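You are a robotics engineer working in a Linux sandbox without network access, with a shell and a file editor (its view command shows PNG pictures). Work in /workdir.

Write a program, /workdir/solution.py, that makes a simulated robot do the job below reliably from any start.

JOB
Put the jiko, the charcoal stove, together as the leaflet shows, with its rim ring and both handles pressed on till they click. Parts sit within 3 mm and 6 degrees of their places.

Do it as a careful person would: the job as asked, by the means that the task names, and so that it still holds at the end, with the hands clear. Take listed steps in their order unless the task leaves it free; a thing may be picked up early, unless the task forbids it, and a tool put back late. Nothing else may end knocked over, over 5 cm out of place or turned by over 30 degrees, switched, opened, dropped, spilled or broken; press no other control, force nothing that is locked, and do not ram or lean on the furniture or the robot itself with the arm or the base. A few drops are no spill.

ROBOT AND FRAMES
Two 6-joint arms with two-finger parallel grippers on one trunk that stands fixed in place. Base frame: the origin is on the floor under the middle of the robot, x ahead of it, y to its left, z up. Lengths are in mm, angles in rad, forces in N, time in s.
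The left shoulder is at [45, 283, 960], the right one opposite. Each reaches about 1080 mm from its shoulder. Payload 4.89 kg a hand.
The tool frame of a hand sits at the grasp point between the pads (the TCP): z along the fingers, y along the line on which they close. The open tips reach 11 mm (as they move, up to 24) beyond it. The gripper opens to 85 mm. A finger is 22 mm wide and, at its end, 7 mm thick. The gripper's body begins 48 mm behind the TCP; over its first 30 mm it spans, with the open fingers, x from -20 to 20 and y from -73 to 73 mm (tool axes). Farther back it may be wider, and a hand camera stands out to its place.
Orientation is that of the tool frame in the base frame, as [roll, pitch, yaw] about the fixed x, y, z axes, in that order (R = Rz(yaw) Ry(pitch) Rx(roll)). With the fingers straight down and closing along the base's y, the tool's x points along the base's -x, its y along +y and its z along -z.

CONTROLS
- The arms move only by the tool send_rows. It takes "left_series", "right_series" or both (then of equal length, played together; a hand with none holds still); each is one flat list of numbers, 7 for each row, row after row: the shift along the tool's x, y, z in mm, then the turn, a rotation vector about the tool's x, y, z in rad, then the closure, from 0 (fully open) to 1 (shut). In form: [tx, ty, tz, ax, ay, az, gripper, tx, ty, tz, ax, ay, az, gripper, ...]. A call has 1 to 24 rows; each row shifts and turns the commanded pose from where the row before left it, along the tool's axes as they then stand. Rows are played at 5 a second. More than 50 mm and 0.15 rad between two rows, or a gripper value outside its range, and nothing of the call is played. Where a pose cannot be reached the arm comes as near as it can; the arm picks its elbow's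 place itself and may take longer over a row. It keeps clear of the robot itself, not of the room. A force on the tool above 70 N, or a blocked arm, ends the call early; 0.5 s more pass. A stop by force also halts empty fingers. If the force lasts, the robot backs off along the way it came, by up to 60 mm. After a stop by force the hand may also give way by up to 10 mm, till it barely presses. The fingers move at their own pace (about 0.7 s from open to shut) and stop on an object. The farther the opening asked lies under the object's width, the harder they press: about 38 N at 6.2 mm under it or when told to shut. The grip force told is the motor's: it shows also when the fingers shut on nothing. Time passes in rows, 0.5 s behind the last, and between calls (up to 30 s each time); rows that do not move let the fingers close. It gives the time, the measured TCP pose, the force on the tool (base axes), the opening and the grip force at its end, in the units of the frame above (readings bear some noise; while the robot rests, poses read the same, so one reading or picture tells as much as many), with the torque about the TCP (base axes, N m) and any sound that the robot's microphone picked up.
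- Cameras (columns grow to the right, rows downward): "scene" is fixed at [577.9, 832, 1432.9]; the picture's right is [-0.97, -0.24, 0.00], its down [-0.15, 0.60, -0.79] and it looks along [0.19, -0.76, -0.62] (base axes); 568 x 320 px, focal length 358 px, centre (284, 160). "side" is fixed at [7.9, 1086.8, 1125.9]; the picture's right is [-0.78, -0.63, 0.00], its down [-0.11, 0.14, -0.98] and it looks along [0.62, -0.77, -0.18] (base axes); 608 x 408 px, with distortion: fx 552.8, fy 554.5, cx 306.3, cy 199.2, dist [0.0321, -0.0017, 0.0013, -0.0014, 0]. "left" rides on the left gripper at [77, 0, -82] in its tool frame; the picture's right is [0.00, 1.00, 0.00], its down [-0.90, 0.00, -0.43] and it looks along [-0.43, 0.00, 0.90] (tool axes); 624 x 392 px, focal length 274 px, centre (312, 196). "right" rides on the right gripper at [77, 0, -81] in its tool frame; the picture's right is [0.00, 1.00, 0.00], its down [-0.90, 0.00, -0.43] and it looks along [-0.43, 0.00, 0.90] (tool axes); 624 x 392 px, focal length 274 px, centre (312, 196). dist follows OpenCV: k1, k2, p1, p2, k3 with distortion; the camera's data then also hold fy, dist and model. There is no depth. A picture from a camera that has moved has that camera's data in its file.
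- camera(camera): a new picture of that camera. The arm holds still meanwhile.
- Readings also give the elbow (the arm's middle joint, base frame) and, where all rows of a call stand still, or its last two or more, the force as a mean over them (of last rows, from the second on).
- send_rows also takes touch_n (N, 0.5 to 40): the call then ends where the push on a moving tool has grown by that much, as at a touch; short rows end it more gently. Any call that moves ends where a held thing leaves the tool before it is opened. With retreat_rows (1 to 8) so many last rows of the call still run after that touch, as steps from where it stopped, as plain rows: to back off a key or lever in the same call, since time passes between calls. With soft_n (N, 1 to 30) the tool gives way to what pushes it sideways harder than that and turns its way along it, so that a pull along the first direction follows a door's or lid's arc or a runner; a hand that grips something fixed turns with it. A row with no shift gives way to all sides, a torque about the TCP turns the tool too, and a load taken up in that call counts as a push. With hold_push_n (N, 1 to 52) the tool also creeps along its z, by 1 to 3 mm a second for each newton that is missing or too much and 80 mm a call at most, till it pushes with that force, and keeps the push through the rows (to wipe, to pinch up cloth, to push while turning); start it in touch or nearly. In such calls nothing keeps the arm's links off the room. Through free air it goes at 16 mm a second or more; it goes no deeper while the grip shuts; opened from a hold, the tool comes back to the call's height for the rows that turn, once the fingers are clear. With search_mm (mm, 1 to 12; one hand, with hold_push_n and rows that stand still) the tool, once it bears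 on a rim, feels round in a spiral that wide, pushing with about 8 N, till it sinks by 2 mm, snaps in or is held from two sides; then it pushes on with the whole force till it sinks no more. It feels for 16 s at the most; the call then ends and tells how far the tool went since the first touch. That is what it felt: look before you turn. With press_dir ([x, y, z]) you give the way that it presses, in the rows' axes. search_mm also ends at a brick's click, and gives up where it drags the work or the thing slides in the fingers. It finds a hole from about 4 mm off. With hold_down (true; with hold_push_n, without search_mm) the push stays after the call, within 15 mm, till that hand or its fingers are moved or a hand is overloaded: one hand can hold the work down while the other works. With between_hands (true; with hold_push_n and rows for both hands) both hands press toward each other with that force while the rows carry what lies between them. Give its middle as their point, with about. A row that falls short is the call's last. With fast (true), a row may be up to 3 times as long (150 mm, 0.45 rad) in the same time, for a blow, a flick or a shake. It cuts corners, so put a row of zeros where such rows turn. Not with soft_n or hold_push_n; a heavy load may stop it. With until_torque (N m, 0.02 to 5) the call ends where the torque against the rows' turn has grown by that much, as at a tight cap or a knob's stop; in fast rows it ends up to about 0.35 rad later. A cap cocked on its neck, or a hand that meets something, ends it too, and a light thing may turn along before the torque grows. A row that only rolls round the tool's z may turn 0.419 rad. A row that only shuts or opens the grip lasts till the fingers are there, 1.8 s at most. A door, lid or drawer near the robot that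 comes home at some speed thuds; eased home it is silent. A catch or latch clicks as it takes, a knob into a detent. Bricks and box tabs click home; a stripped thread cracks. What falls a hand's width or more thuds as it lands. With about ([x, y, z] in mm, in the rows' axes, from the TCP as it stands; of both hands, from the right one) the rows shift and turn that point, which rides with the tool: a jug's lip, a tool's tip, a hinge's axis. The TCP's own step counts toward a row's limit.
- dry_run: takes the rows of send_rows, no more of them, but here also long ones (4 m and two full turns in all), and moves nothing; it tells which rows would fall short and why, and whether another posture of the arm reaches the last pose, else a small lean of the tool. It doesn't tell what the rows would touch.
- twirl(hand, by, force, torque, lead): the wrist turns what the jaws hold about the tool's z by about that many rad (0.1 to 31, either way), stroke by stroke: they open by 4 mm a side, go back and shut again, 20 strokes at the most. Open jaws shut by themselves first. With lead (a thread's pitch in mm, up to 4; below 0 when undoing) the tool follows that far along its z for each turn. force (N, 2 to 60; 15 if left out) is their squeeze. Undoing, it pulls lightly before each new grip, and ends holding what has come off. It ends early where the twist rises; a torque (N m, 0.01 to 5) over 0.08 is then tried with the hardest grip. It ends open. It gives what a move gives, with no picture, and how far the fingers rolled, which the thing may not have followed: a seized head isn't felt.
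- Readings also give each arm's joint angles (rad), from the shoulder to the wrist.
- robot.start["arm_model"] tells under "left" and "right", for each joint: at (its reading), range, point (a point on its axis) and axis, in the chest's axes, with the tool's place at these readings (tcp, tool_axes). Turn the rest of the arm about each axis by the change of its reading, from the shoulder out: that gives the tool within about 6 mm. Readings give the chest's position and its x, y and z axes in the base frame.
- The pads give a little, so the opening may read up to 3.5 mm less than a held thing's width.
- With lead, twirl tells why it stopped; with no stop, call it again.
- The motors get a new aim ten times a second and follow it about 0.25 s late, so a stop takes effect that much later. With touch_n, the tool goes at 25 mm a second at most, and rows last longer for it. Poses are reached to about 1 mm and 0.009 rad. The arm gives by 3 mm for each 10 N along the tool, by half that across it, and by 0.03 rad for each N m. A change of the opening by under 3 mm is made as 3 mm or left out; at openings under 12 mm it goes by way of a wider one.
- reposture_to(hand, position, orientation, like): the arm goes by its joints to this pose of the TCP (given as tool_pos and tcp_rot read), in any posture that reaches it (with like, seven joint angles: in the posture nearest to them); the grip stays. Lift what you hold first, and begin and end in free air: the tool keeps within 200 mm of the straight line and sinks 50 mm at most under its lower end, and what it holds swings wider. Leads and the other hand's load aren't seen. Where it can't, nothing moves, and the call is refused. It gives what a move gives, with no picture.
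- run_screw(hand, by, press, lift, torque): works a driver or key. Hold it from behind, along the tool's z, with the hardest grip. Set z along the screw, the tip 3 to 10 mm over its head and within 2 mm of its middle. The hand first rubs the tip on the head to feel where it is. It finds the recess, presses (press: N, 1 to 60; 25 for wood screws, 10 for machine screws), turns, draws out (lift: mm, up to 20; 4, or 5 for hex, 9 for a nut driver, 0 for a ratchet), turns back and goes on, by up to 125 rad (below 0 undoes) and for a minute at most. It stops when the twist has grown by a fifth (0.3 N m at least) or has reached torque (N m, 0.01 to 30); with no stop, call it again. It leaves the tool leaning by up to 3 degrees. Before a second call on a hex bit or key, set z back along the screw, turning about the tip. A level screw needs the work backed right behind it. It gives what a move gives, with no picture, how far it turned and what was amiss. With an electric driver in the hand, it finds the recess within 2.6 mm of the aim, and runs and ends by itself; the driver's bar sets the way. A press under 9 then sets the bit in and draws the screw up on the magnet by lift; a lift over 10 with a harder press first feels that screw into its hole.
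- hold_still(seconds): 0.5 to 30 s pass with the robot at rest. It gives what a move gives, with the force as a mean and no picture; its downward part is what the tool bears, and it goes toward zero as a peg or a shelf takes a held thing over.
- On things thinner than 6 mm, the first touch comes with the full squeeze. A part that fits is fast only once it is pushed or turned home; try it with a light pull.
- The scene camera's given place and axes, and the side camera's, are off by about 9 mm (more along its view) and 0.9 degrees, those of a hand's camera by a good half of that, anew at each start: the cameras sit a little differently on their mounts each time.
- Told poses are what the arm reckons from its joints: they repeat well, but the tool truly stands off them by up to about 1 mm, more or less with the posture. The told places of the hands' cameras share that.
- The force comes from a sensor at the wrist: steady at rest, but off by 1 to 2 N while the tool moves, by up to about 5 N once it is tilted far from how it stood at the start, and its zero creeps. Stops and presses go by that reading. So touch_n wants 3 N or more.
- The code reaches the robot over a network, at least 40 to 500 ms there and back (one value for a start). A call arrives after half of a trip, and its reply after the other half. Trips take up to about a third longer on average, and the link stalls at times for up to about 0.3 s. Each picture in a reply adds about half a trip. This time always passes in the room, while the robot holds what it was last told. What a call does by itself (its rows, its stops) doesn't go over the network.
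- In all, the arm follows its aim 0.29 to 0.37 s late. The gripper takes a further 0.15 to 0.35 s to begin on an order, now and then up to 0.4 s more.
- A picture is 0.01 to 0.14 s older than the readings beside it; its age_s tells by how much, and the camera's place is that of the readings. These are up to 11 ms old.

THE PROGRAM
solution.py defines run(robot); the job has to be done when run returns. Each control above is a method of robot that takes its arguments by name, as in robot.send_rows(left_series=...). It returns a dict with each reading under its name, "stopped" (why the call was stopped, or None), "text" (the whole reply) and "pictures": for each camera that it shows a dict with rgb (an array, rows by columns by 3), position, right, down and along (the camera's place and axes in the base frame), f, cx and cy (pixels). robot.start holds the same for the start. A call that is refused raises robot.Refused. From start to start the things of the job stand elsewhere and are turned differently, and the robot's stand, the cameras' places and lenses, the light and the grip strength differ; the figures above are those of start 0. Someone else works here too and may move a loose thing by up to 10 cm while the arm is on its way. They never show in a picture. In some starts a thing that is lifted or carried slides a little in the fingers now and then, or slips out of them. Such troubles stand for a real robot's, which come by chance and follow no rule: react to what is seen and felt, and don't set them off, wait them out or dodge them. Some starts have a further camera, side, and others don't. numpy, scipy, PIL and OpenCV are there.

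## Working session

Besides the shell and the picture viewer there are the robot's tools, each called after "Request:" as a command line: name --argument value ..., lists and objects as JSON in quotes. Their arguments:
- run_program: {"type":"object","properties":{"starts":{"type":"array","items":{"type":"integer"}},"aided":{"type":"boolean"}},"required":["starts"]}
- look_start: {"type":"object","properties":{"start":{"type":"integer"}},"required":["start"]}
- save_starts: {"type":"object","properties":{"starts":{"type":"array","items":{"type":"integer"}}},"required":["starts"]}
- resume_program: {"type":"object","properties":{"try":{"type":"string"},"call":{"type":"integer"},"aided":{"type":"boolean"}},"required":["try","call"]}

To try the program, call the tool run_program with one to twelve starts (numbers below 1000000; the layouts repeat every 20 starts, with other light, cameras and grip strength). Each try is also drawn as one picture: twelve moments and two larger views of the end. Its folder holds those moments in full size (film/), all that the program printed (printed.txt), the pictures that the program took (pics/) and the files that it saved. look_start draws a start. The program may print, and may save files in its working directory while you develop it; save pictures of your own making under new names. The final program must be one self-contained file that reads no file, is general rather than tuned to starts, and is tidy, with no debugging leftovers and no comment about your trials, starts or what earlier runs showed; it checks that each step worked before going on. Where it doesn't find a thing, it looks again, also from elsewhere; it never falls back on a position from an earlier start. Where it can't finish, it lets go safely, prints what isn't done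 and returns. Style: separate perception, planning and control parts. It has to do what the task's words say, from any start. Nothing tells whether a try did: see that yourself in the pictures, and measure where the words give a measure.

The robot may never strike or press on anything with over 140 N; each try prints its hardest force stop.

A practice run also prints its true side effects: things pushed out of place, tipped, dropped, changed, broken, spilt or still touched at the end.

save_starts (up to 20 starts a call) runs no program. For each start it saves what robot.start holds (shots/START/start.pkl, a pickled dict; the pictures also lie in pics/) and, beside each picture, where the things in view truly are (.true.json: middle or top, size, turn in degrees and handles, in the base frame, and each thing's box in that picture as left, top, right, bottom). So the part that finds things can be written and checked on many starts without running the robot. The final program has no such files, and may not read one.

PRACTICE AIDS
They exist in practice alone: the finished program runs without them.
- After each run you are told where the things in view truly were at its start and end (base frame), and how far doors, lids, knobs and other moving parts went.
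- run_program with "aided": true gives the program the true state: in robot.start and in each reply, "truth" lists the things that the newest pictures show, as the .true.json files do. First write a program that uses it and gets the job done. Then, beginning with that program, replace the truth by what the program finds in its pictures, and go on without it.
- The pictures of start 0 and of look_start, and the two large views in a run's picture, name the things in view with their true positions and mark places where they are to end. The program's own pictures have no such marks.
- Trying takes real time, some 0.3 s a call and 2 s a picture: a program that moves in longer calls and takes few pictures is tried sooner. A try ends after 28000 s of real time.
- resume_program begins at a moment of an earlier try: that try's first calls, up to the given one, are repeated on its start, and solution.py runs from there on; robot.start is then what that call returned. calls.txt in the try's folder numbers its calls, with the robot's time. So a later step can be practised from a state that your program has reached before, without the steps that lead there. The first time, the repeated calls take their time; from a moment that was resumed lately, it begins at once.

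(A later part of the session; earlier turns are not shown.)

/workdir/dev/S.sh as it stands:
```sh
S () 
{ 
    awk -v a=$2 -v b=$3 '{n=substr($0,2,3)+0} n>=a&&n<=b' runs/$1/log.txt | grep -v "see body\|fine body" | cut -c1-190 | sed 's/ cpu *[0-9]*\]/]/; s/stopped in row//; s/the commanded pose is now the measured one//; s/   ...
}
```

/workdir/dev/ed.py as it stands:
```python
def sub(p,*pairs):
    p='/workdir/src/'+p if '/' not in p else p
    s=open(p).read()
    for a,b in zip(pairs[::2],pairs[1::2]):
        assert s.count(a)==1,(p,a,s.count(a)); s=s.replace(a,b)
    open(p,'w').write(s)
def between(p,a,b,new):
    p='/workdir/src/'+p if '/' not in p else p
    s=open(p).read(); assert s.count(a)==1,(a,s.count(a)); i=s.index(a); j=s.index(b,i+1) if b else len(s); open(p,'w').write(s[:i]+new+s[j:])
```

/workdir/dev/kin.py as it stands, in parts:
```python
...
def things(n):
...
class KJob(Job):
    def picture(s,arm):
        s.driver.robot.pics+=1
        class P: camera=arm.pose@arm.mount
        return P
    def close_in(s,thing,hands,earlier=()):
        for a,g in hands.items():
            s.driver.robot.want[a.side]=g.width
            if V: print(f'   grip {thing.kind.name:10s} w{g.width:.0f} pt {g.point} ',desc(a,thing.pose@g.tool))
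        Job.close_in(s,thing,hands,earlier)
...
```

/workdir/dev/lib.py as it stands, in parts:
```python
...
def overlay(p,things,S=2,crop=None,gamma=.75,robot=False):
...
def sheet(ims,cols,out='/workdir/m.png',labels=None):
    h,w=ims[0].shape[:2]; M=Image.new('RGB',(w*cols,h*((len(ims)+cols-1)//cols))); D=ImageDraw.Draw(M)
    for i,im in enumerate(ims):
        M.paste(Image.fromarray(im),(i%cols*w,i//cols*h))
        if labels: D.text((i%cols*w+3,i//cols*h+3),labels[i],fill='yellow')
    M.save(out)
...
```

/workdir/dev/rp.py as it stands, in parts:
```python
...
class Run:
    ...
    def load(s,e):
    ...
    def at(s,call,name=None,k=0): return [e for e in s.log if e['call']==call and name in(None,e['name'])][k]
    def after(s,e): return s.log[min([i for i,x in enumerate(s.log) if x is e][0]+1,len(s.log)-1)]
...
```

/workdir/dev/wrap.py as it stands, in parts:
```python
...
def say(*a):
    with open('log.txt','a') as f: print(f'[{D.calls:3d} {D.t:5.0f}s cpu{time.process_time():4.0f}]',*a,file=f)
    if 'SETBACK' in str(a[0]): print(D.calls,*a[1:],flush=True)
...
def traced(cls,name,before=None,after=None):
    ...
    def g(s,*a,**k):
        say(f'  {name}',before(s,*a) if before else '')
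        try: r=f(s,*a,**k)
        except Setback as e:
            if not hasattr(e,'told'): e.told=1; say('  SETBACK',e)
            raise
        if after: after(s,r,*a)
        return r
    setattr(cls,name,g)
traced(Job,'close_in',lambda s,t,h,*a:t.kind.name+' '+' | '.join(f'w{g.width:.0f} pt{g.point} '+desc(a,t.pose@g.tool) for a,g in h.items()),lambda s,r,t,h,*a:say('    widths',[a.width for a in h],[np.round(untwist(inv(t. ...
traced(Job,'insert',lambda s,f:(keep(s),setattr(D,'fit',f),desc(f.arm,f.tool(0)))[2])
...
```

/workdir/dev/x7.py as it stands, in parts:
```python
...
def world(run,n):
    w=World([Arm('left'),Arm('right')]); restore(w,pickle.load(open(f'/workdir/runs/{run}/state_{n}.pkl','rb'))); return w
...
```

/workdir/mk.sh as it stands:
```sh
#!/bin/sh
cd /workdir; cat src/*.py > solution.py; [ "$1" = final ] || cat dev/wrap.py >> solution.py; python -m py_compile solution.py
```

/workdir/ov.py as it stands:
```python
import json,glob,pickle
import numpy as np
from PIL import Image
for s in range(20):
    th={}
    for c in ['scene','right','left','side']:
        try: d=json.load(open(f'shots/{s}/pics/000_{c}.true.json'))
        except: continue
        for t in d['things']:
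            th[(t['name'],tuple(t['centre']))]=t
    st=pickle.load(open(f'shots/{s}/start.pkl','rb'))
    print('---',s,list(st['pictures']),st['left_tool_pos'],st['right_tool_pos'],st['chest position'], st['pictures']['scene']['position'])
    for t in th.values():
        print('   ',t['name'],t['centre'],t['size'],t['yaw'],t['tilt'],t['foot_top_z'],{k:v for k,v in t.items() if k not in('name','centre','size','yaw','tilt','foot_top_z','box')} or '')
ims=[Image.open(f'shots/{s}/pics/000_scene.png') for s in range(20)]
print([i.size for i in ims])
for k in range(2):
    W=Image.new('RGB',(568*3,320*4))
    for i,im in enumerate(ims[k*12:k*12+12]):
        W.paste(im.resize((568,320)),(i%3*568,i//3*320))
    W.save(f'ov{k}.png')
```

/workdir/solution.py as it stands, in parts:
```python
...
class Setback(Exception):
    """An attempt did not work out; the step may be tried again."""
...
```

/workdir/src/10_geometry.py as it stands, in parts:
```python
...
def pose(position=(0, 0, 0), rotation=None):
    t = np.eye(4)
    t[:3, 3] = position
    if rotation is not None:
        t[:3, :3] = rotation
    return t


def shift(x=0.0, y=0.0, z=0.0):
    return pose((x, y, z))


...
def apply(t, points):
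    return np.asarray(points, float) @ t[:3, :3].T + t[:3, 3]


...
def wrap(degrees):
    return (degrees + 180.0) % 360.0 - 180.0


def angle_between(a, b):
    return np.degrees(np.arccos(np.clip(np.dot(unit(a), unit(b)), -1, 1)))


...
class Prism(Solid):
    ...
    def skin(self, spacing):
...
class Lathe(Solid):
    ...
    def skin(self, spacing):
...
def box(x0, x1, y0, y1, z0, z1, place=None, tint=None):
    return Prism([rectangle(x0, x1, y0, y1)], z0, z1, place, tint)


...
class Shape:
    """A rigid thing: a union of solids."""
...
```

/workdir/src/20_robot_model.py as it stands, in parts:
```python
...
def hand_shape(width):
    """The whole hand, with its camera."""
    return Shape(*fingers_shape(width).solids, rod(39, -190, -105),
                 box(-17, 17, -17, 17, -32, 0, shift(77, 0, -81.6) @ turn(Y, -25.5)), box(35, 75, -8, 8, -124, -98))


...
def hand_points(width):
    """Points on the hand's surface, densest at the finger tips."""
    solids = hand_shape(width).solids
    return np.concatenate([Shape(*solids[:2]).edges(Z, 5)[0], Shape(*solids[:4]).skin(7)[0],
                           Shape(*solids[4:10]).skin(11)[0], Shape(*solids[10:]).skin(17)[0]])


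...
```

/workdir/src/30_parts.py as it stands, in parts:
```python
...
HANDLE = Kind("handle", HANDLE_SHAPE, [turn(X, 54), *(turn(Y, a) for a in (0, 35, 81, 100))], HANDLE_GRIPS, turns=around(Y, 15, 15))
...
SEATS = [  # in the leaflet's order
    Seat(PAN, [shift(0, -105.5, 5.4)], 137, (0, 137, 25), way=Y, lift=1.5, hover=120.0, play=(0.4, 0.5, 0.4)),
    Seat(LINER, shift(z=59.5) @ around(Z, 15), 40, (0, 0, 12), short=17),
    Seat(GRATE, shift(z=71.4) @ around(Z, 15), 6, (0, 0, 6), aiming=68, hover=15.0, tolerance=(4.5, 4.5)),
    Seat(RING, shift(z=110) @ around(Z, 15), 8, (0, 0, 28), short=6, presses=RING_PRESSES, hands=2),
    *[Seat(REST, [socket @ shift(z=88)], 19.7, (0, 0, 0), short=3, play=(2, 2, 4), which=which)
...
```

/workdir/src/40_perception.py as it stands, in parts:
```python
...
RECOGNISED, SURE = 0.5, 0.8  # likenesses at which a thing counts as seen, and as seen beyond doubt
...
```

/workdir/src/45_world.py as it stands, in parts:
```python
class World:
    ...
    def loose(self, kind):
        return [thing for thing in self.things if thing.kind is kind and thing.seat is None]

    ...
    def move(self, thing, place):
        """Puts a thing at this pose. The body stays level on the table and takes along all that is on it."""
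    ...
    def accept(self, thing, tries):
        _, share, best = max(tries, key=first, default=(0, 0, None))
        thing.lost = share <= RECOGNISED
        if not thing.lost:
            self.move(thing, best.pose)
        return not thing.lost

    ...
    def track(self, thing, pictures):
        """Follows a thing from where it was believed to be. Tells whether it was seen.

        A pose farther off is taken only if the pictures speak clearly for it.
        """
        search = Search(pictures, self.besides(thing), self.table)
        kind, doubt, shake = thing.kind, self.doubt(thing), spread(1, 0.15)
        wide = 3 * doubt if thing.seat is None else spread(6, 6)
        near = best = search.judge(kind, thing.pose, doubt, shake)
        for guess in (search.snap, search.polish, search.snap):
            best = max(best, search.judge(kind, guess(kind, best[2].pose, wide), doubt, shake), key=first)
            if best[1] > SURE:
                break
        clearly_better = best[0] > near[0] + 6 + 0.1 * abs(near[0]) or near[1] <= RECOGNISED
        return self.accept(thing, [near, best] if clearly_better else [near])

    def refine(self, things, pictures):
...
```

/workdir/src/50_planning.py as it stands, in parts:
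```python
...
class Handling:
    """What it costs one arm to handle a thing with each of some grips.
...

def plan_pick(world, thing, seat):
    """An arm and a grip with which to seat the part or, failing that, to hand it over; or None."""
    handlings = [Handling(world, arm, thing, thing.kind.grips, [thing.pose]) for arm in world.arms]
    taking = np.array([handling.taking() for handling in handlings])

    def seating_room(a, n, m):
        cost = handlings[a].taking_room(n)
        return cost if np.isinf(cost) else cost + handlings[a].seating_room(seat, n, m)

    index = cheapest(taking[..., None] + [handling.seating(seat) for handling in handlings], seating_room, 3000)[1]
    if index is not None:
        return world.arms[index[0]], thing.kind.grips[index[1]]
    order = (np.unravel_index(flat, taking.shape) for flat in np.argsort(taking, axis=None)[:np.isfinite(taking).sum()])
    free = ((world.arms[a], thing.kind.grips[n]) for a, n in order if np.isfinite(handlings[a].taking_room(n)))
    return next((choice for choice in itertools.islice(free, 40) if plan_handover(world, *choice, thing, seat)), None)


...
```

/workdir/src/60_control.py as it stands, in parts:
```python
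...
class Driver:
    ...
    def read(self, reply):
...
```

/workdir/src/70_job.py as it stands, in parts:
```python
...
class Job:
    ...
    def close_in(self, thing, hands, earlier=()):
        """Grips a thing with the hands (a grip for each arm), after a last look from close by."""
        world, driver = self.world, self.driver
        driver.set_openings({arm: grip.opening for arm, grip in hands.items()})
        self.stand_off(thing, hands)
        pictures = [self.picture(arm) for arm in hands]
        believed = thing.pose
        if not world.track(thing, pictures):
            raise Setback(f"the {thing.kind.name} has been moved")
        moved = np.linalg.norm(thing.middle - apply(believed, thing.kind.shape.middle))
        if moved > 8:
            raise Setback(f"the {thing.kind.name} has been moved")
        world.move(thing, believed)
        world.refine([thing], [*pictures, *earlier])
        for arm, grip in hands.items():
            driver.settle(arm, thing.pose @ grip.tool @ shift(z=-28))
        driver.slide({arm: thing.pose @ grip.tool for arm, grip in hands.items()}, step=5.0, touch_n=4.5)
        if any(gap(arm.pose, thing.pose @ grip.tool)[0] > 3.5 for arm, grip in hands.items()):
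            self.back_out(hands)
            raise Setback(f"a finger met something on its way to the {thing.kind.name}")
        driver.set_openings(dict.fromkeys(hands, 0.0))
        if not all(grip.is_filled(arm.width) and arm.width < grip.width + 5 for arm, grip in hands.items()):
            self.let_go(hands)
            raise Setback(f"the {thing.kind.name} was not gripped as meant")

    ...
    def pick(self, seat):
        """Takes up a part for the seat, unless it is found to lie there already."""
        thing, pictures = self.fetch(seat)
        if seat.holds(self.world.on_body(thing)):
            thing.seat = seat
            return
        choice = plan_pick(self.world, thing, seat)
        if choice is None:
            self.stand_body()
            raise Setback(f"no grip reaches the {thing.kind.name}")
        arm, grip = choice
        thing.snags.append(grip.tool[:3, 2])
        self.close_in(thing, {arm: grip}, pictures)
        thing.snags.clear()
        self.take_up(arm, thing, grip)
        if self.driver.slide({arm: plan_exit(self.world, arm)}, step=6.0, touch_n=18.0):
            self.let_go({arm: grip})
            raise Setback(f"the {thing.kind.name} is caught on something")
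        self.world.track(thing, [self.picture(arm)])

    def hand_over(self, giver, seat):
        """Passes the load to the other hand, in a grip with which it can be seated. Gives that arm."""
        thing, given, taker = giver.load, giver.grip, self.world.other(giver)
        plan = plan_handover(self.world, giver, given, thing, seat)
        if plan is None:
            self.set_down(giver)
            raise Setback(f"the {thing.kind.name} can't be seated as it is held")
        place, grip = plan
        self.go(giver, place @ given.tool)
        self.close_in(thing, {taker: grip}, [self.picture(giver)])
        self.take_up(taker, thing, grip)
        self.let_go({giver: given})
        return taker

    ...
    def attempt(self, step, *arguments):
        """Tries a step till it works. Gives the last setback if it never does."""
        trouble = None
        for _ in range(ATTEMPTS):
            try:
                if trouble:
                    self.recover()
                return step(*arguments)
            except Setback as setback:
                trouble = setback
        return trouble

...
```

View /workdir/m.png

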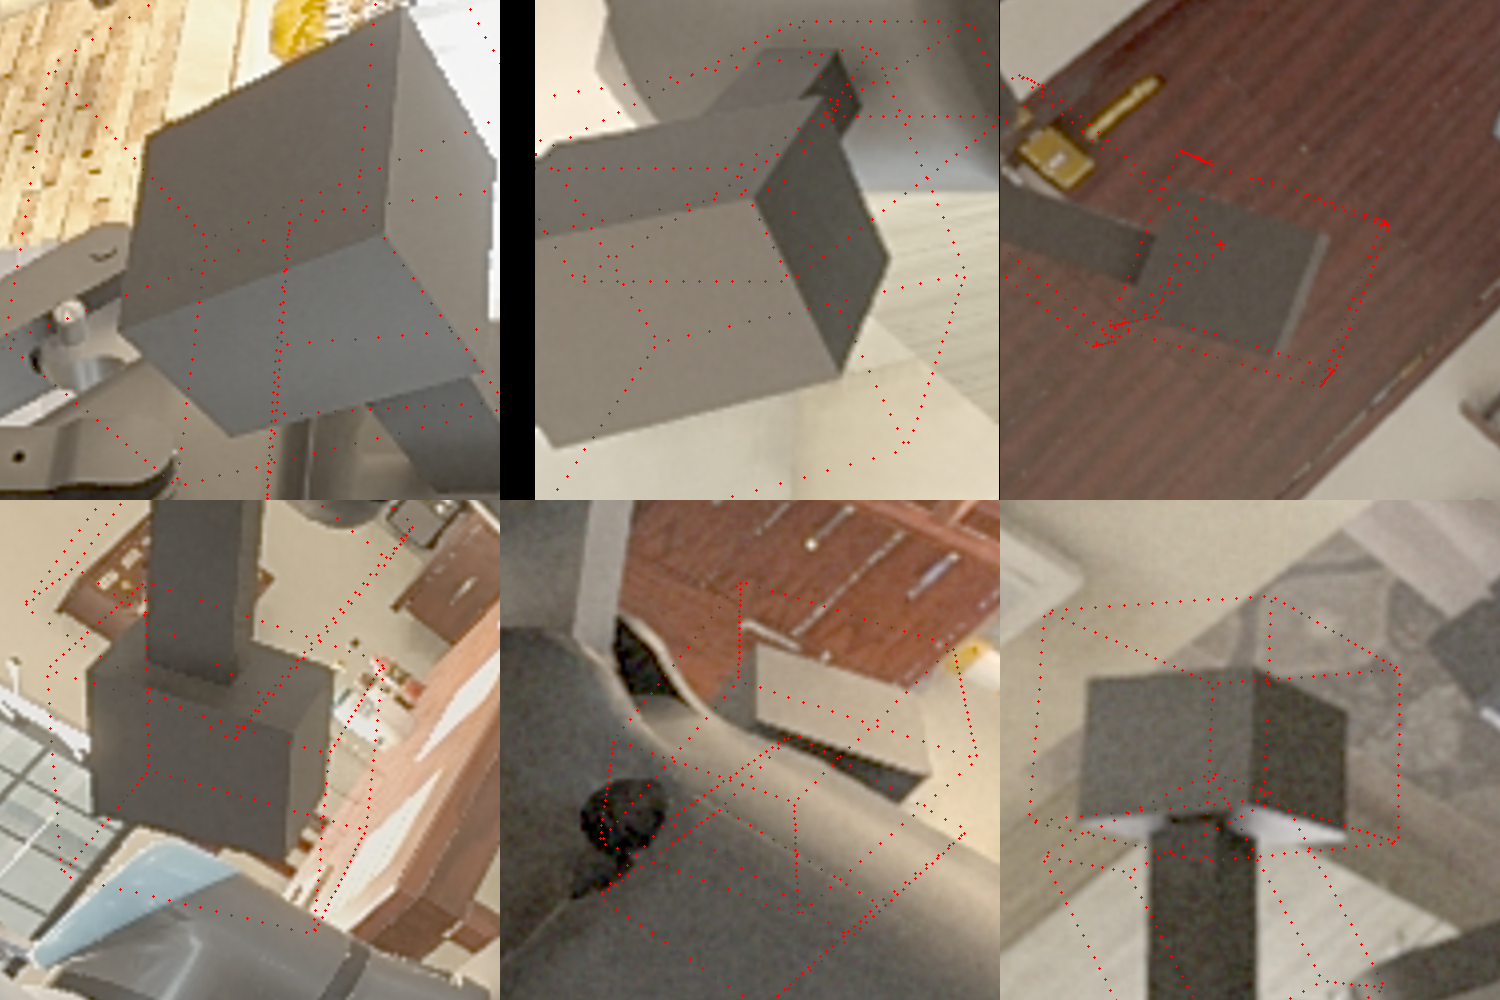

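```bash
cd /workdir; cat > /tmp/e.py <<'EOF'
exec(open('dev/ed.py').read())
sub('20_robot_model.py','''                           Shape(*solids[4:10]).skin(11)[0], Shape(*solids[10:]).skin(17)[0]])''',
'''                           Shape(*solids[4:11], *solids[12:]).skin(9.5)[0], Shape(solids[11]).skin(15)[0]])''',
'''box(-17, 17, -17, 17, -32, 0, shift(77, 0, -81.6)''','''box(-16, 16, -17, 17, -32, 0, shift(77, 0, -81.6)''')
sub('50_planning.py','''def plan_pick(world, thing, seat):
    """An arm and a grip with which to seat the part or, failing that, to hand it over; or None."""
    handlings = [Handling(world, arm, thing, thing.kind.grips, [thing.pose]) for arm in world.arms]
''','''def plan_pick(world, thing, seat, leeway=0.0):
    """An arm and a grip with which to seat the part or, failing that, to hand it over; or None.

    leeway: how far the finger tips may stop short where they meet what the part lies on.
    """
    handlings = [Handling(world, arm, thing, thing.kind.grips, [shift(z=leeway) @ thing.pose]) for arm in world.arms]
''')
sub('70_job.py','''        choice = plan_pick(self.world, thing, seat)
''','''        choice = plan_pick(self.world, thing, seat) or plan_pick(self.world, thing, seat, 2.5)
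''')
EOF
python /tmp/e.py; cat > /tmp/a.py <<'EOF'
__name__='x'; exec(open('/workdir/dev/x7.py').read())
print(len(hand_points(24)))
for run,n,si in (('016_start235',410,8),('016_start232',339,7),('016_start222',366,7)):
    w=world(run,n); t=max(w.loose(HANDLE),key=lambda t:-abs(angle_between(t.pose[:3,2],Z)-81))
    for l in (0,2.5):
        t0=time.time(); c=plan_pick(w,t,SEATS[si],l); print(c and (c[1].width,c[1].point),time.time()-t0)
EOF
python /tmp/a.py; . dev/S.sh; S 016_start231 340 380; S 016_start230 60 100;  S 016_start230 150 175
```

```text
922
None 0.4497709274291992
(26, array([  0.,   0., -24.])) 0.4246203899383545
None 0.4495890140533447
(26, array([  0.,   0., -24.])) 0.3415250778198242
None 0.5094408988952637
(26, array([  0.,   0., -24.])) 0.40398240089416504
[340 732s] see pot rest 123/0.87 moved 0.1mm 1.3d err [ 0.4 0.4 -0.2] yaw -1 tilt 1/0
[340 732s] fine pot rest moved 1.4mm 1.5d err [ 1. -0.4 0.8] yaw -1 tilt 0/0 SEAT 1.0mm 0.3d [0.3 0.2 1. ]
[340 732s] fill ======== handle 7
[344 742s] see handle 131/0.86 moved 0.7mm 1.7d err [-0.6 0.6 -0.6] yaw 176 tilt 82/81
[344 742s] close_in handle w79 pt[0. 0. 0.] r [ 630.5 -359.5 768.1] lean 22 slack 0.39
[347 749s] see handle 70/0.93 moved 3.6mm 0.9d err [ 0.3 0.7 -4.1] yaw -179 tilt 82/81
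[347 749s] fine handle moved 1.7mm 1.2d err [ 0.3 0.5 -2. ] yaw -176 tilt 82/81 
[353 759s] widths [80.0] [array([-0.9, 0.2, -0.2])]
[354 761s] 8 (right hand): the held thing left the tool; | heard None r [ 630.6 -359.2 807.1] F[-0.2 -0.5 -1.1] w5
[354 761s] SETBACK the handle left the right hand
[354 761s] recover 
[355 768s] fill ======== handle 7
[359 774s] see handle 135/0.86 moved 1.5mm 0.8d err [-0.3 0.2 -0.9] yaw 179 tilt 82/81
[359 774s] close_in handle w79 pt[0. 0. 0.] r [ 630.4 -360. 767.6] lean 22 slack 0.39
[363 785s] see handle 58/0.90 moved 2.9mm 1.6d err [ 1.6 -1.5 -2.1] yaw 175 tilt 81/81
[363 785s] fine handle moved 0.7mm 0.7d err [ 0.1 0.2 -0.3] yaw 179 tilt 82/81 
[369 796s] widths [80.0] [array([-0.1, -0.4, -0.3])]
[371 798s] see handle 40/0.85 moved 3.6mm 0.3d err [ 1.8 -1.4 -1. ] yaw 175 tilt 81/81
[371 798s] insert r [ 799.9 -138.5 874.1] lean 60 slack 0.12
[371 798s] aim 
[376 813s] see handle 64/0.83 moved 1.2mm 0.6d err [-0.7 1.1 -0.2] yaw -180 tilt 1/0
[376 813s] fine handle moved 0.3mm 0.1d err [-0.6 1.4 -0.3] yaw -180 tilt 0/0 
[ 61 136s] see ash pan 27/0.88 moved 1.7mm 0.5d err [-0.1 -2.3 2.2] yaw 0 tilt 6/5
[ 61 136s] insert r [676.2 37.8 783.3] lean 0 slack 0.74
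[ 61 136s] aim 
[ 66 148s] see ash pan -30/0.42 70/0.83 moved 4.1mm 3.3d err [-1.9 -0.4 1.3] yaw -0 tilt 3/3
[ 66 148s] fine ash pan moved 0.4mm 0.4d err [-1.9 -0.1 1.1] yaw -0 tilt 3/3 
[ 74 162s] see ash pan 85/0.49 87/0.50 moved 0.0mm 0.0d err [-2.3 0.4 1.5] yaw -1 tilt 0/0
[ 78 172s] see ash pan 181/0.72 53/0.51 moved 1.6mm 0.7d err [-0.9 -0.1 2.3] yaw -1 tilt 0/0
[ 78 172s] SETBACK the ash pan has shifted in the hand
[ 78 172s] recover 
[ 78 172s] fill ======== ash pan 0
[ 78 172s] insert r [674.5 38.8 783.7] lean 2 slack 0.73
[ 78 172s] aim 
[ 84 194s] see ash pan 84/0.79 moved 1.5mm 1.0d err [-1. 0.2 2.5] yaw 0 tilt 1/1
[ 84 194s] fine ash pan moved 0.4mm 0.2d err [-1.2 -0.1 2.8] yaw 0 tilt 1/1 
[ 92 210s] see ash pan 254/0.90 moved 2.0mm 1.0d err [-1.3 0.8 1.8] yaw -0 tilt 1/1
[ 92 210s] fine ash pan moved 0.7mm 0.1d err [-1.3 0.1 1.7] yaw -0 tilt 1/1 
[ 96 216s] aimed [534.7 36.4 785.5] remaining 140.5
[ 99 227s] push 4.0 remaining -0.2
[100 228s] pushed: remaining -0.2 [675.4 37.1 786.3] [-4.3 0.9 -2. ]
[152 329s] see grate 95/0.91 moved 0.3mm 0.5d err [-0.2 -0.4 -0.5] yaw 0 tilt 1/0
[152 329s] fine grate moved 0.3mm 0.1d err [-0.3 -0.5 -0.4] yaw 0 tilt 0/0 
[157 338s] widths [16.0] [array([0.1, 0. , 0.1])]
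[158 340s] 9 (left hand): the held thing left the tool; | heard None l [ 645. -177.5 829.8] F[0.2 0. 0.2] w0.0
[158 340s] SETBACK the grate left the left hand
[158 340s] recover 
[160 351s] fill ======== grate 2
[164 358s] see grate 198/0.94 moved 1.7mm 1.1d err [ 0.1 -0.2 -0.2] yaw 0 tilt 0/0
[164 358s] close_in grate w16 pt[ 0. 0. 19.] l [ 646.1 -177.2 784.6] lean 0 slack 0.57
[167 366s] see grate 109/0.95 moved 0.4mm 0.4d err [ 0.4 -0.2 -0.3] yaw 0 tilt 0/0
[167 366s] fine grate moved 0.4mm 0.1d err [ 0.5 -0.2 -0.2] yaw 0 tilt 0/0 
[171 374s] widths [16.0] [array([-0.6, -0.1, -0.2])]
[173 376s] see grate 73/0.93 moved 0.7mm 0.3d err [ 1. -0.3 0.7] yaw 0 tilt 0/0
[173 376s] insert l [798.9 39.6 847.8] lean 0 slack 0.61
[173 376s] aim 
```

```bash
cd /workdir; cat dev/ov.py | head -20; python dev/ov.py 016_start230 74:track; grep -h "see " runs/016*/log.txt | awk '{for(i=1;i<=NF;i++) if($i ~ /^-?[0-9]+\/[01]\.[0-9][0-9]$/){split($i,a,"/"); s=a[2]; if(s>m)m=s}; if(m<0.68) print; m=0}' | cut -c1-150
```

```text
# usage: ov.py run call[:name] ... : raw + overlay of the logged perception call's pictures
exec(open('/workdir/dev/rp.py').read())
r=Run(sys.argv[1]); ims=[]; lab=[]; S=int(os.environ.get('S',1))
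for c in sys.argv[2:]:
    call,_,name=c.partition(':'); es=[e for e in r.log if e['call']==int(call) and name in('',e['name'])]; e=es[-1]
    w,a,ps=r.load(e); w2=r.load(r.after(e))[0]; t=a[0][0] if isinstance(a[0],list) else a[0]
    for p in ps:
        crop=(t.middle,(624,392)) if S>1 and isinstance(t,Thing) else None
        if os.environ.get('RAW','1')=='1': ims.append(overlay(p,[],S,crop,.7).copy()); lab.append(f'{call} {p.arm.side}')
        if os.environ.get('OV','1')=='1': ims.append(overlay(p,w2.things,S,crop,.7).copy()); lab.append(f"{call} {e['name']}")
sheet(ims,int(os.environ.get('C',2)),labels=lab)
[ 71   167s cpu  51]     see ash pan    96/0.62 moved 1.2mm 0.7d err [-2.   0.5  0.3] yaw -0 tilt 1/0
[ 56   136s cpu  41]     see ash pan    -16/0.33 5/0.59 moved 25.4mm 15.1d err [ -1.6   0.  -10.5] yaw 0 tilt 15/0
[278   599s cpu  78]     see pot rest   3/0.48 3/0.53 moved 12.7mm 15.2d err [ 1.6 10.2  3.9] yaw -4 tilt 12/3
[ 74   162s cpu  35]     see ash pan    85/0.49 87/0.50 moved 0.0mm 0.0d err [-2.3  0.4  1.5] yaw -1 tilt 0/0
[ 71   167s cpu  48]     see ash pan    102/0.62 moved 1.1mm 0.7d err [-1.2  0.5  1. ] yaw -0 tilt 0/1
[318   744s cpu  80]     see pot rest   -2/0.44 11/0.67 moved 21.6mm 3.0d err [ 1.5 11.5 -8.8] yaw -0 tilt 2/4
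[ 69   155s cpu  38]     see ash pan    96/0.66 moved 0.9mm 0.7d err [-1.7  0.1  0.5] yaw 0 tilt 1/1
[362   750s cpu  85]     see handle     14/0.66 moved 0.7mm 1.9d err [0.4 0.6 0.7] yaw -180 tilt 2/3
```

View /workdir/m.png

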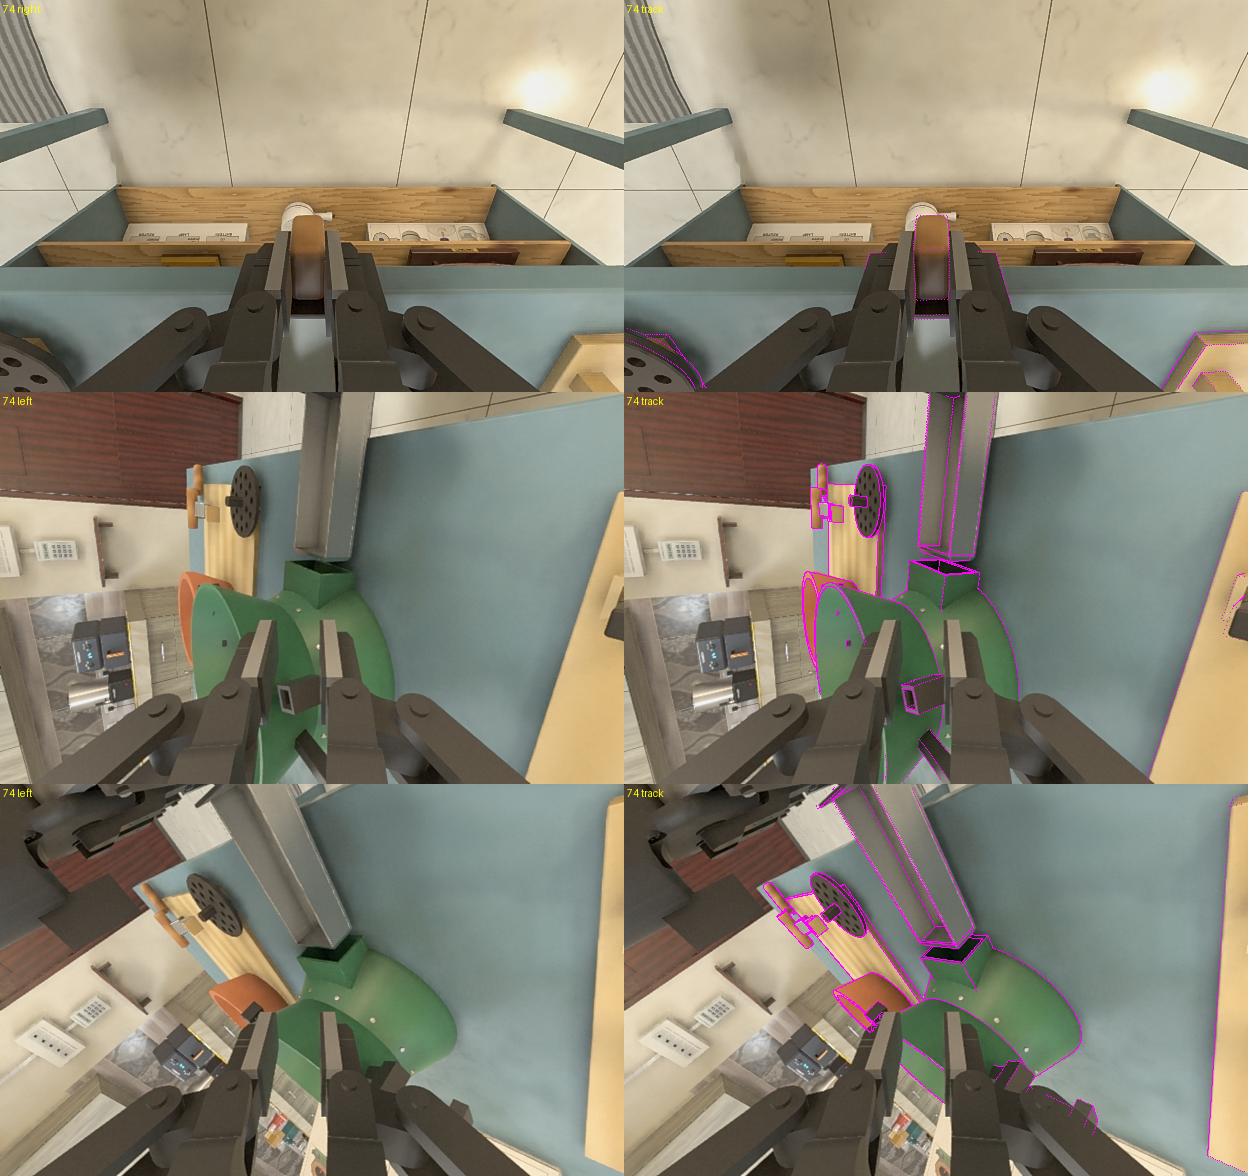

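```bash
cd /workdir; . dev/S.sh; S 016_start224 44 70; S 016_start224 270 290; S 016_start234 310 330; cat > /tmp/a.py <<'EOF'
exec(open('/workdir/dev/rp.py').read())
ims=[]
for run,call in (('016_start224',56),('016_start224',278),('016_start234',318)):
    r=Run(run); e=r.at(call,'track',-1); w,a,ps=r.load(e); w2=r.load(r.after(e))[0]; p=ps[0]; c=apply(p.tool,[0,0,15.])
    ims+=[overlay(p,x,2,(c,(500,500)),.6).copy() for x in ([],[a[0]],[w2.things[w.things.index(a[0])]])]
sheet(ims,3)
EOF
python /tmp/a.py
```

```text
[ 44 109s] fill ======== ash pan 0
[ 48 117s] see ash pan 199/0.77 198/0.77 moved 0.8mm 0.6d err [-2.2 -0. 0.3] yaw 0 tilt 0/0
[ 48 117s] close_in ash pan w14 pt[ 0. -18. 19.] r [ 752. -430.1 783.7] lean 15 slack 0.73
[ 51 127s] see ash pan 98/0.95 moved 0.5mm 0.4d err [-2. -0.4 0.6] yaw 0 tilt 1/0
[ 51 127s] fine ash pan moved 0.6mm 0.3d err [-2. -0.5 0.7] yaw 0 tilt 1/0 
[ 54 134s] widths [14.1] [array([ 0.1, -0.6, 0.4])]
[ 56 136s] see ash pan -16/0.33 5/0.59 moved 25.4mm 15.1d err [ -1.6 0. -10.5] yaw 0 tilt 15/0
[ 56 136s] insert r [663.8 1. 786.5] lean 30 slack 0.69
[ 56 136s] aim 
[ 62 148s] see ash pan -66/0.38 128/0.75 moved 12.3mm 14.4d err [-2.9 -0.4 1.1] yaw 1 tilt 14/14
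[ 62 148s] fine ash pan moved 0.3mm 0.2d err [-2.8 -0.4 1.4] yaw 1 tilt 15/14 
[ 62 148s] SETBACK the ash pan has shifted
[ 62 148s] recover 
[ 62 148s] fill ======== ash pan 0
[ 62 148s] insert r [672.4 2.1 793.9] lean 16 slack 0.73
[ 62 148s] aim 
[ 66 153s] see ash pan 62/0.75 moved 0.6mm 0.8d err [-2.7 -0.4 1.4] yaw 1 tilt 1/0
[ 66 153s] fine ash pan moved 0.6mm 0.1d err [-2.5 0.2 1.3] yaw 1 tilt 1/0 
[270 586s] see pot rest 28/0.88 moved 1.1mm 2.1d err [-0.1 -0.2 -0.7] yaw 0 tilt 3/3
[270 586s] fine pot rest moved 0.4mm 1.2d err [ 0.2 -0.8 -0.2] yaw 0 tilt 3/3 
[276 597s] widths [8.0] [array([ 0. , -0.3, 0. ])]
[278 599s] see pot rest 3/0.48 3/0.53 moved 12.7mm 15.2d err [ 1.6 10.2 3.9] yaw -4 tilt 12/3
[278 599s] insert l [743.2 98.2 902.9] lean 15 slack 0.64
[278 599s] aim 
[283 612s] see pot rest -8/0.41 41/0.85 moved 12.6mm 14.6d err [-0.7 0.3 1.2] yaw -1 tilt 15/15
[283 612s] fine pot rest moved 0.7mm 0.6d err [-0.3 -0.2 0.7] yaw -0 tilt 15/15 
[283 612s] SETBACK the pot rest has shifted
[283 612s] recover 
[283 612s] fill ======== pot rest 5
[283 612s] insert l [742.9 98.1 899. ] lean 1 slack 0.92
[283 612s] aim 
[287 617s] see pot rest 70/0.92 moved 0.4mm 0.6d err [-0.6 0. -0. ] yaw 1 tilt 1/0
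[287 617s] fine pot rest moved 0.5mm 0.2d err [-1. -0.1 -0.1] yaw 0 tilt 0/0 
[311 731s] see pot rest 27/0.85 moved 0.3mm 1.6d err [ 0.4 0.5 -0.2] yaw -0 tilt 3/3
[311 731s] fine pot rest moved 0.2mm 0.5d err [ 0.9 0.4 -0.1] yaw -0 tilt 3/3 
[316 741s] widths [8.0] [array([-0.6, 0.6, -0.4])]
[318 744s] see pot rest -2/0.44 11/0.67 moved 21.6mm 3.0d err [ 1.5 11.5 -8.8] yaw -0 tilt 2/4
[318 744s] insert l [785.7 -63.5 919.5] lean 3 slack 0.25
[318 744s] aim 
[323 761s] see pot rest -19/0.35 82/0.92 moved 14.8mm 4.2d err [0.5 0.5 0.5] yaw 0 tilt 5/5
[323 761s] fine pot rest moved 0.4mm 0.1d err [0.4 0.8 0.3] yaw 0 tilt 4/5 
[329 774s] see pot rest 128/0.94 moved 0.2mm 0.3d err [-0.1 0.6 -0.4] yaw 0 tilt 1/0
[329 774s] fine pot rest moved 0.4mm 0.1d err [ 0.1 0.4 -0.1] yaw 0 tilt 1/0 
```

View /workdir/m.png

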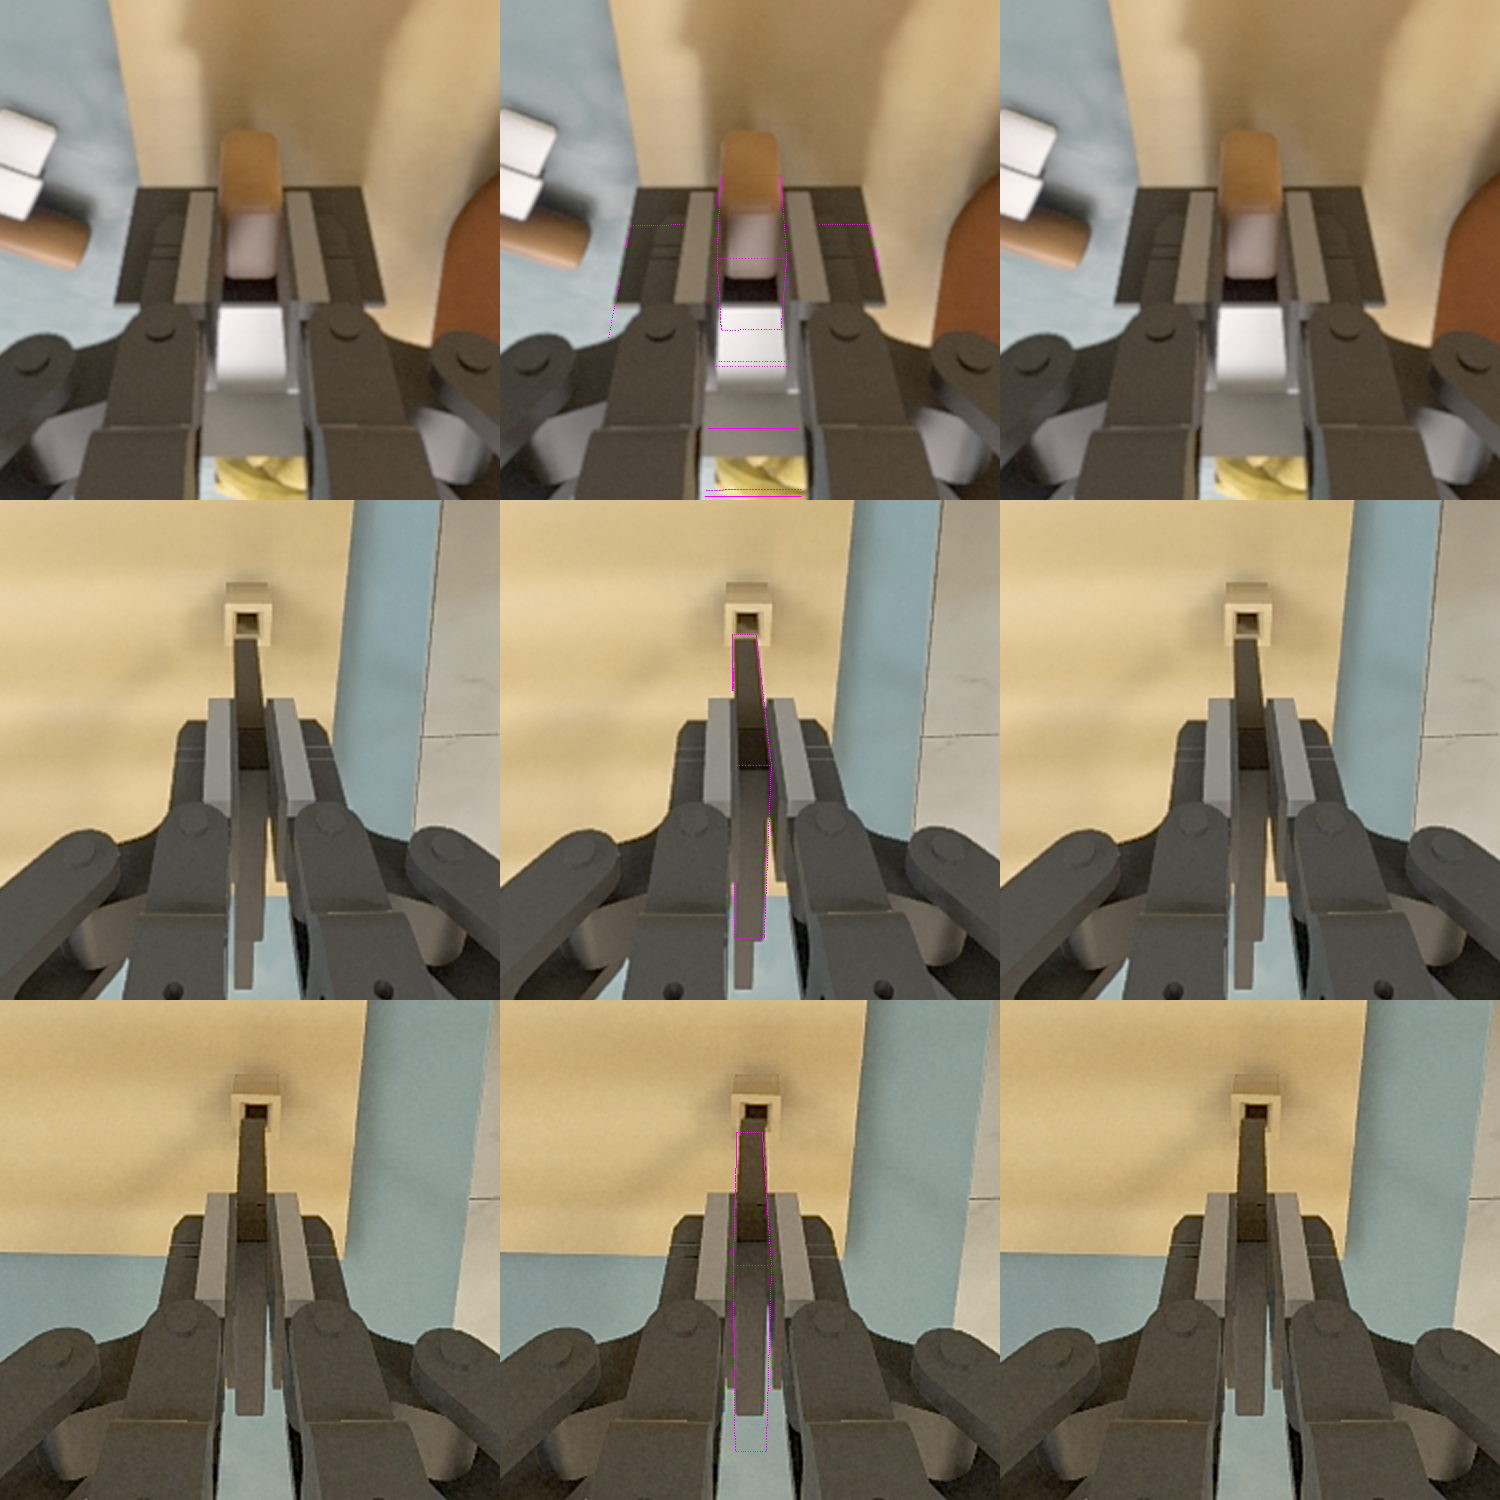

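```bash
cd /workdir; cat > /tmp/e.py <<'EOF'
exec(open('dev/ed.py').read())
sub('45_world.py','''        clearly_better = best[0] > near[0] + 6 + 0.1 * abs(near[0]) or near[1] <= RECOGNISED
        return self.accept(thing, [near, best] if clearly_better else [near])
''','''        needed = max(16, 1.1 * near[0] + 6 if near[1] > RECOGNISED else 0)
        return self.accept(thing, [near, best] if best[0] > needed else [near])
''')
sub('70_job.py','''        pictures = [self.picture(arm) for arm in hands]
        believed = thing.pose
        if not world.track(thing, pictures):
            raise Setback(f"the {thing.kind.name} has been moved")
        moved = np.linalg.norm(thing.middle - apply(believed, thing.kind.shape.middle))
        if moved > 8:
            raise Setback(f"the {thing.kind.name} has been moved")
        world.move(thing, believed)
''','''        pictures = [self.picture(arm) for arm in (*hands, *(arm for arm in self.arms if arm.load is thing))]
        believed, middle = thing.pose, thing.middle
        if not world.track(thing, pictures) or np.linalg.norm(thing.middle - middle) > 8:
            raise Setback(f"the {thing.kind.name} has been moved")
        if earlier:
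            world.move(thing, believed)
''','''        self.close_in(thing, {taker: grip}, [self.picture(giver)])
''','''        self.close_in(thing, {taker: grip})
''','''        """Grips a thing with the hands (a grip for each arm), after a last look from close by."""''',
'''        """Grips a thing with the hands (a grip for each arm), after a last look from close by.

        earlier: the pictures in which it was measured on the way here.
        """''','''            except Setback as setback:
                trouble = setback
''','''            except (Setback, ValueError, IndexError, cv2.error) as setback:  # the last three: pictures that make no sense
                trouble = setback
''')
sub('dev/wrap.py','''            if not hasattr(e,'told'): e.told=1; say('  SETBACK',e)
            raise
''','''            if not hasattr(e,'told'): e.told=1; say('  SETBACK',e)
            raise
        except Exception as e:
            if not hasattr(e,'told'): e.told=1; say('  SETBACK EXC',traceback.format_exc())
            raise
''')
EOF
python /tmp/e.py; ./mk.sh;  (timeout 560 python dev/kin.py 12 14 16 > /tmp/k0.txt 2>&1 &); timeout 560 python dev/kin.py 13 15 17 2>&1 | tail -40; sleep 10; tail -40 /tmp/k0.txt
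```

```text
layout 13
       plan_route -> None 0.9s
       plan_route -> None 0.5s
       plan_route -> None 0.6s
       plan_route -> None 0.6s
       plan_route -> None 0.5s
       plan_view -> None 2.5s
       plan_route -> None 0.7s
   t 674 calls 228 pics 133 body [795.  -0.] -90 cpu {'route': 8, 'stand': 0, 'hands': 4, 'carry': 0, 'view': 21, 'pick': 6, 'exit': 0, 'seating': 0}
layout 15
       plan_seating -> None 0.0s
       plan_seating -> None 0.0s
       plan_route -> None 1.2s
   t 706 calls 244 pics 137 body [795.  -0.] -90 cpu {'route': 3, 'stand': 0, 'hands': 3, 'carry': 0, 'view': 17, 'handover': 1, 'pick': 5, 'exit': 0, 'seating': 0}
layout 17
       plan_seating -> None 0.0s
       plan_seating -> None 0.0s
   t 672 calls 239 pics 137 body [ 795. -100.] -90 cpu {'route': 2, 'stand': 0, 'hands': 2, 'carry': 0, 'view': 14, 'pick': 5, 'exit': 0, 'seating': 0, 'handover': 1}
layout 12
       plan_route -> None 1.0s
       plan_route -> None 0.6s
       plan_route -> None 0.6s
       plan_seating -> None 0.0s
   t 638 calls 229 pics 135 body [795. -60.] -90 cpu {'route': 5, 'stand': 0, 'hands': 3, 'carry': 0, 'view': 18, 'pick': 6, 'exit': 0, 'seating': 0, 'handover': 1}
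layout 14
       plan_seating -> None 0.0s
   t 667 calls 239 pics 139 body [847.  40.] -90 cpu {'route': 2, 'stand': 0, 'hands': 1, 'carry': 0, 'view': 15, 'pick': 6, 'exit': 0, 'seating': 0, 'handover': 0}
layout 16
       plan_seating -> None 0.0s
   t 646 calls 230 pics 135 body [847.  60.] -90 cpu {'route': 2, 'stand': 0, 'hands': 2, 'carry': 0, 'view': 15, 'pick': 4, 'exit': 0, 'seating': 0, 'handover': 0}
```

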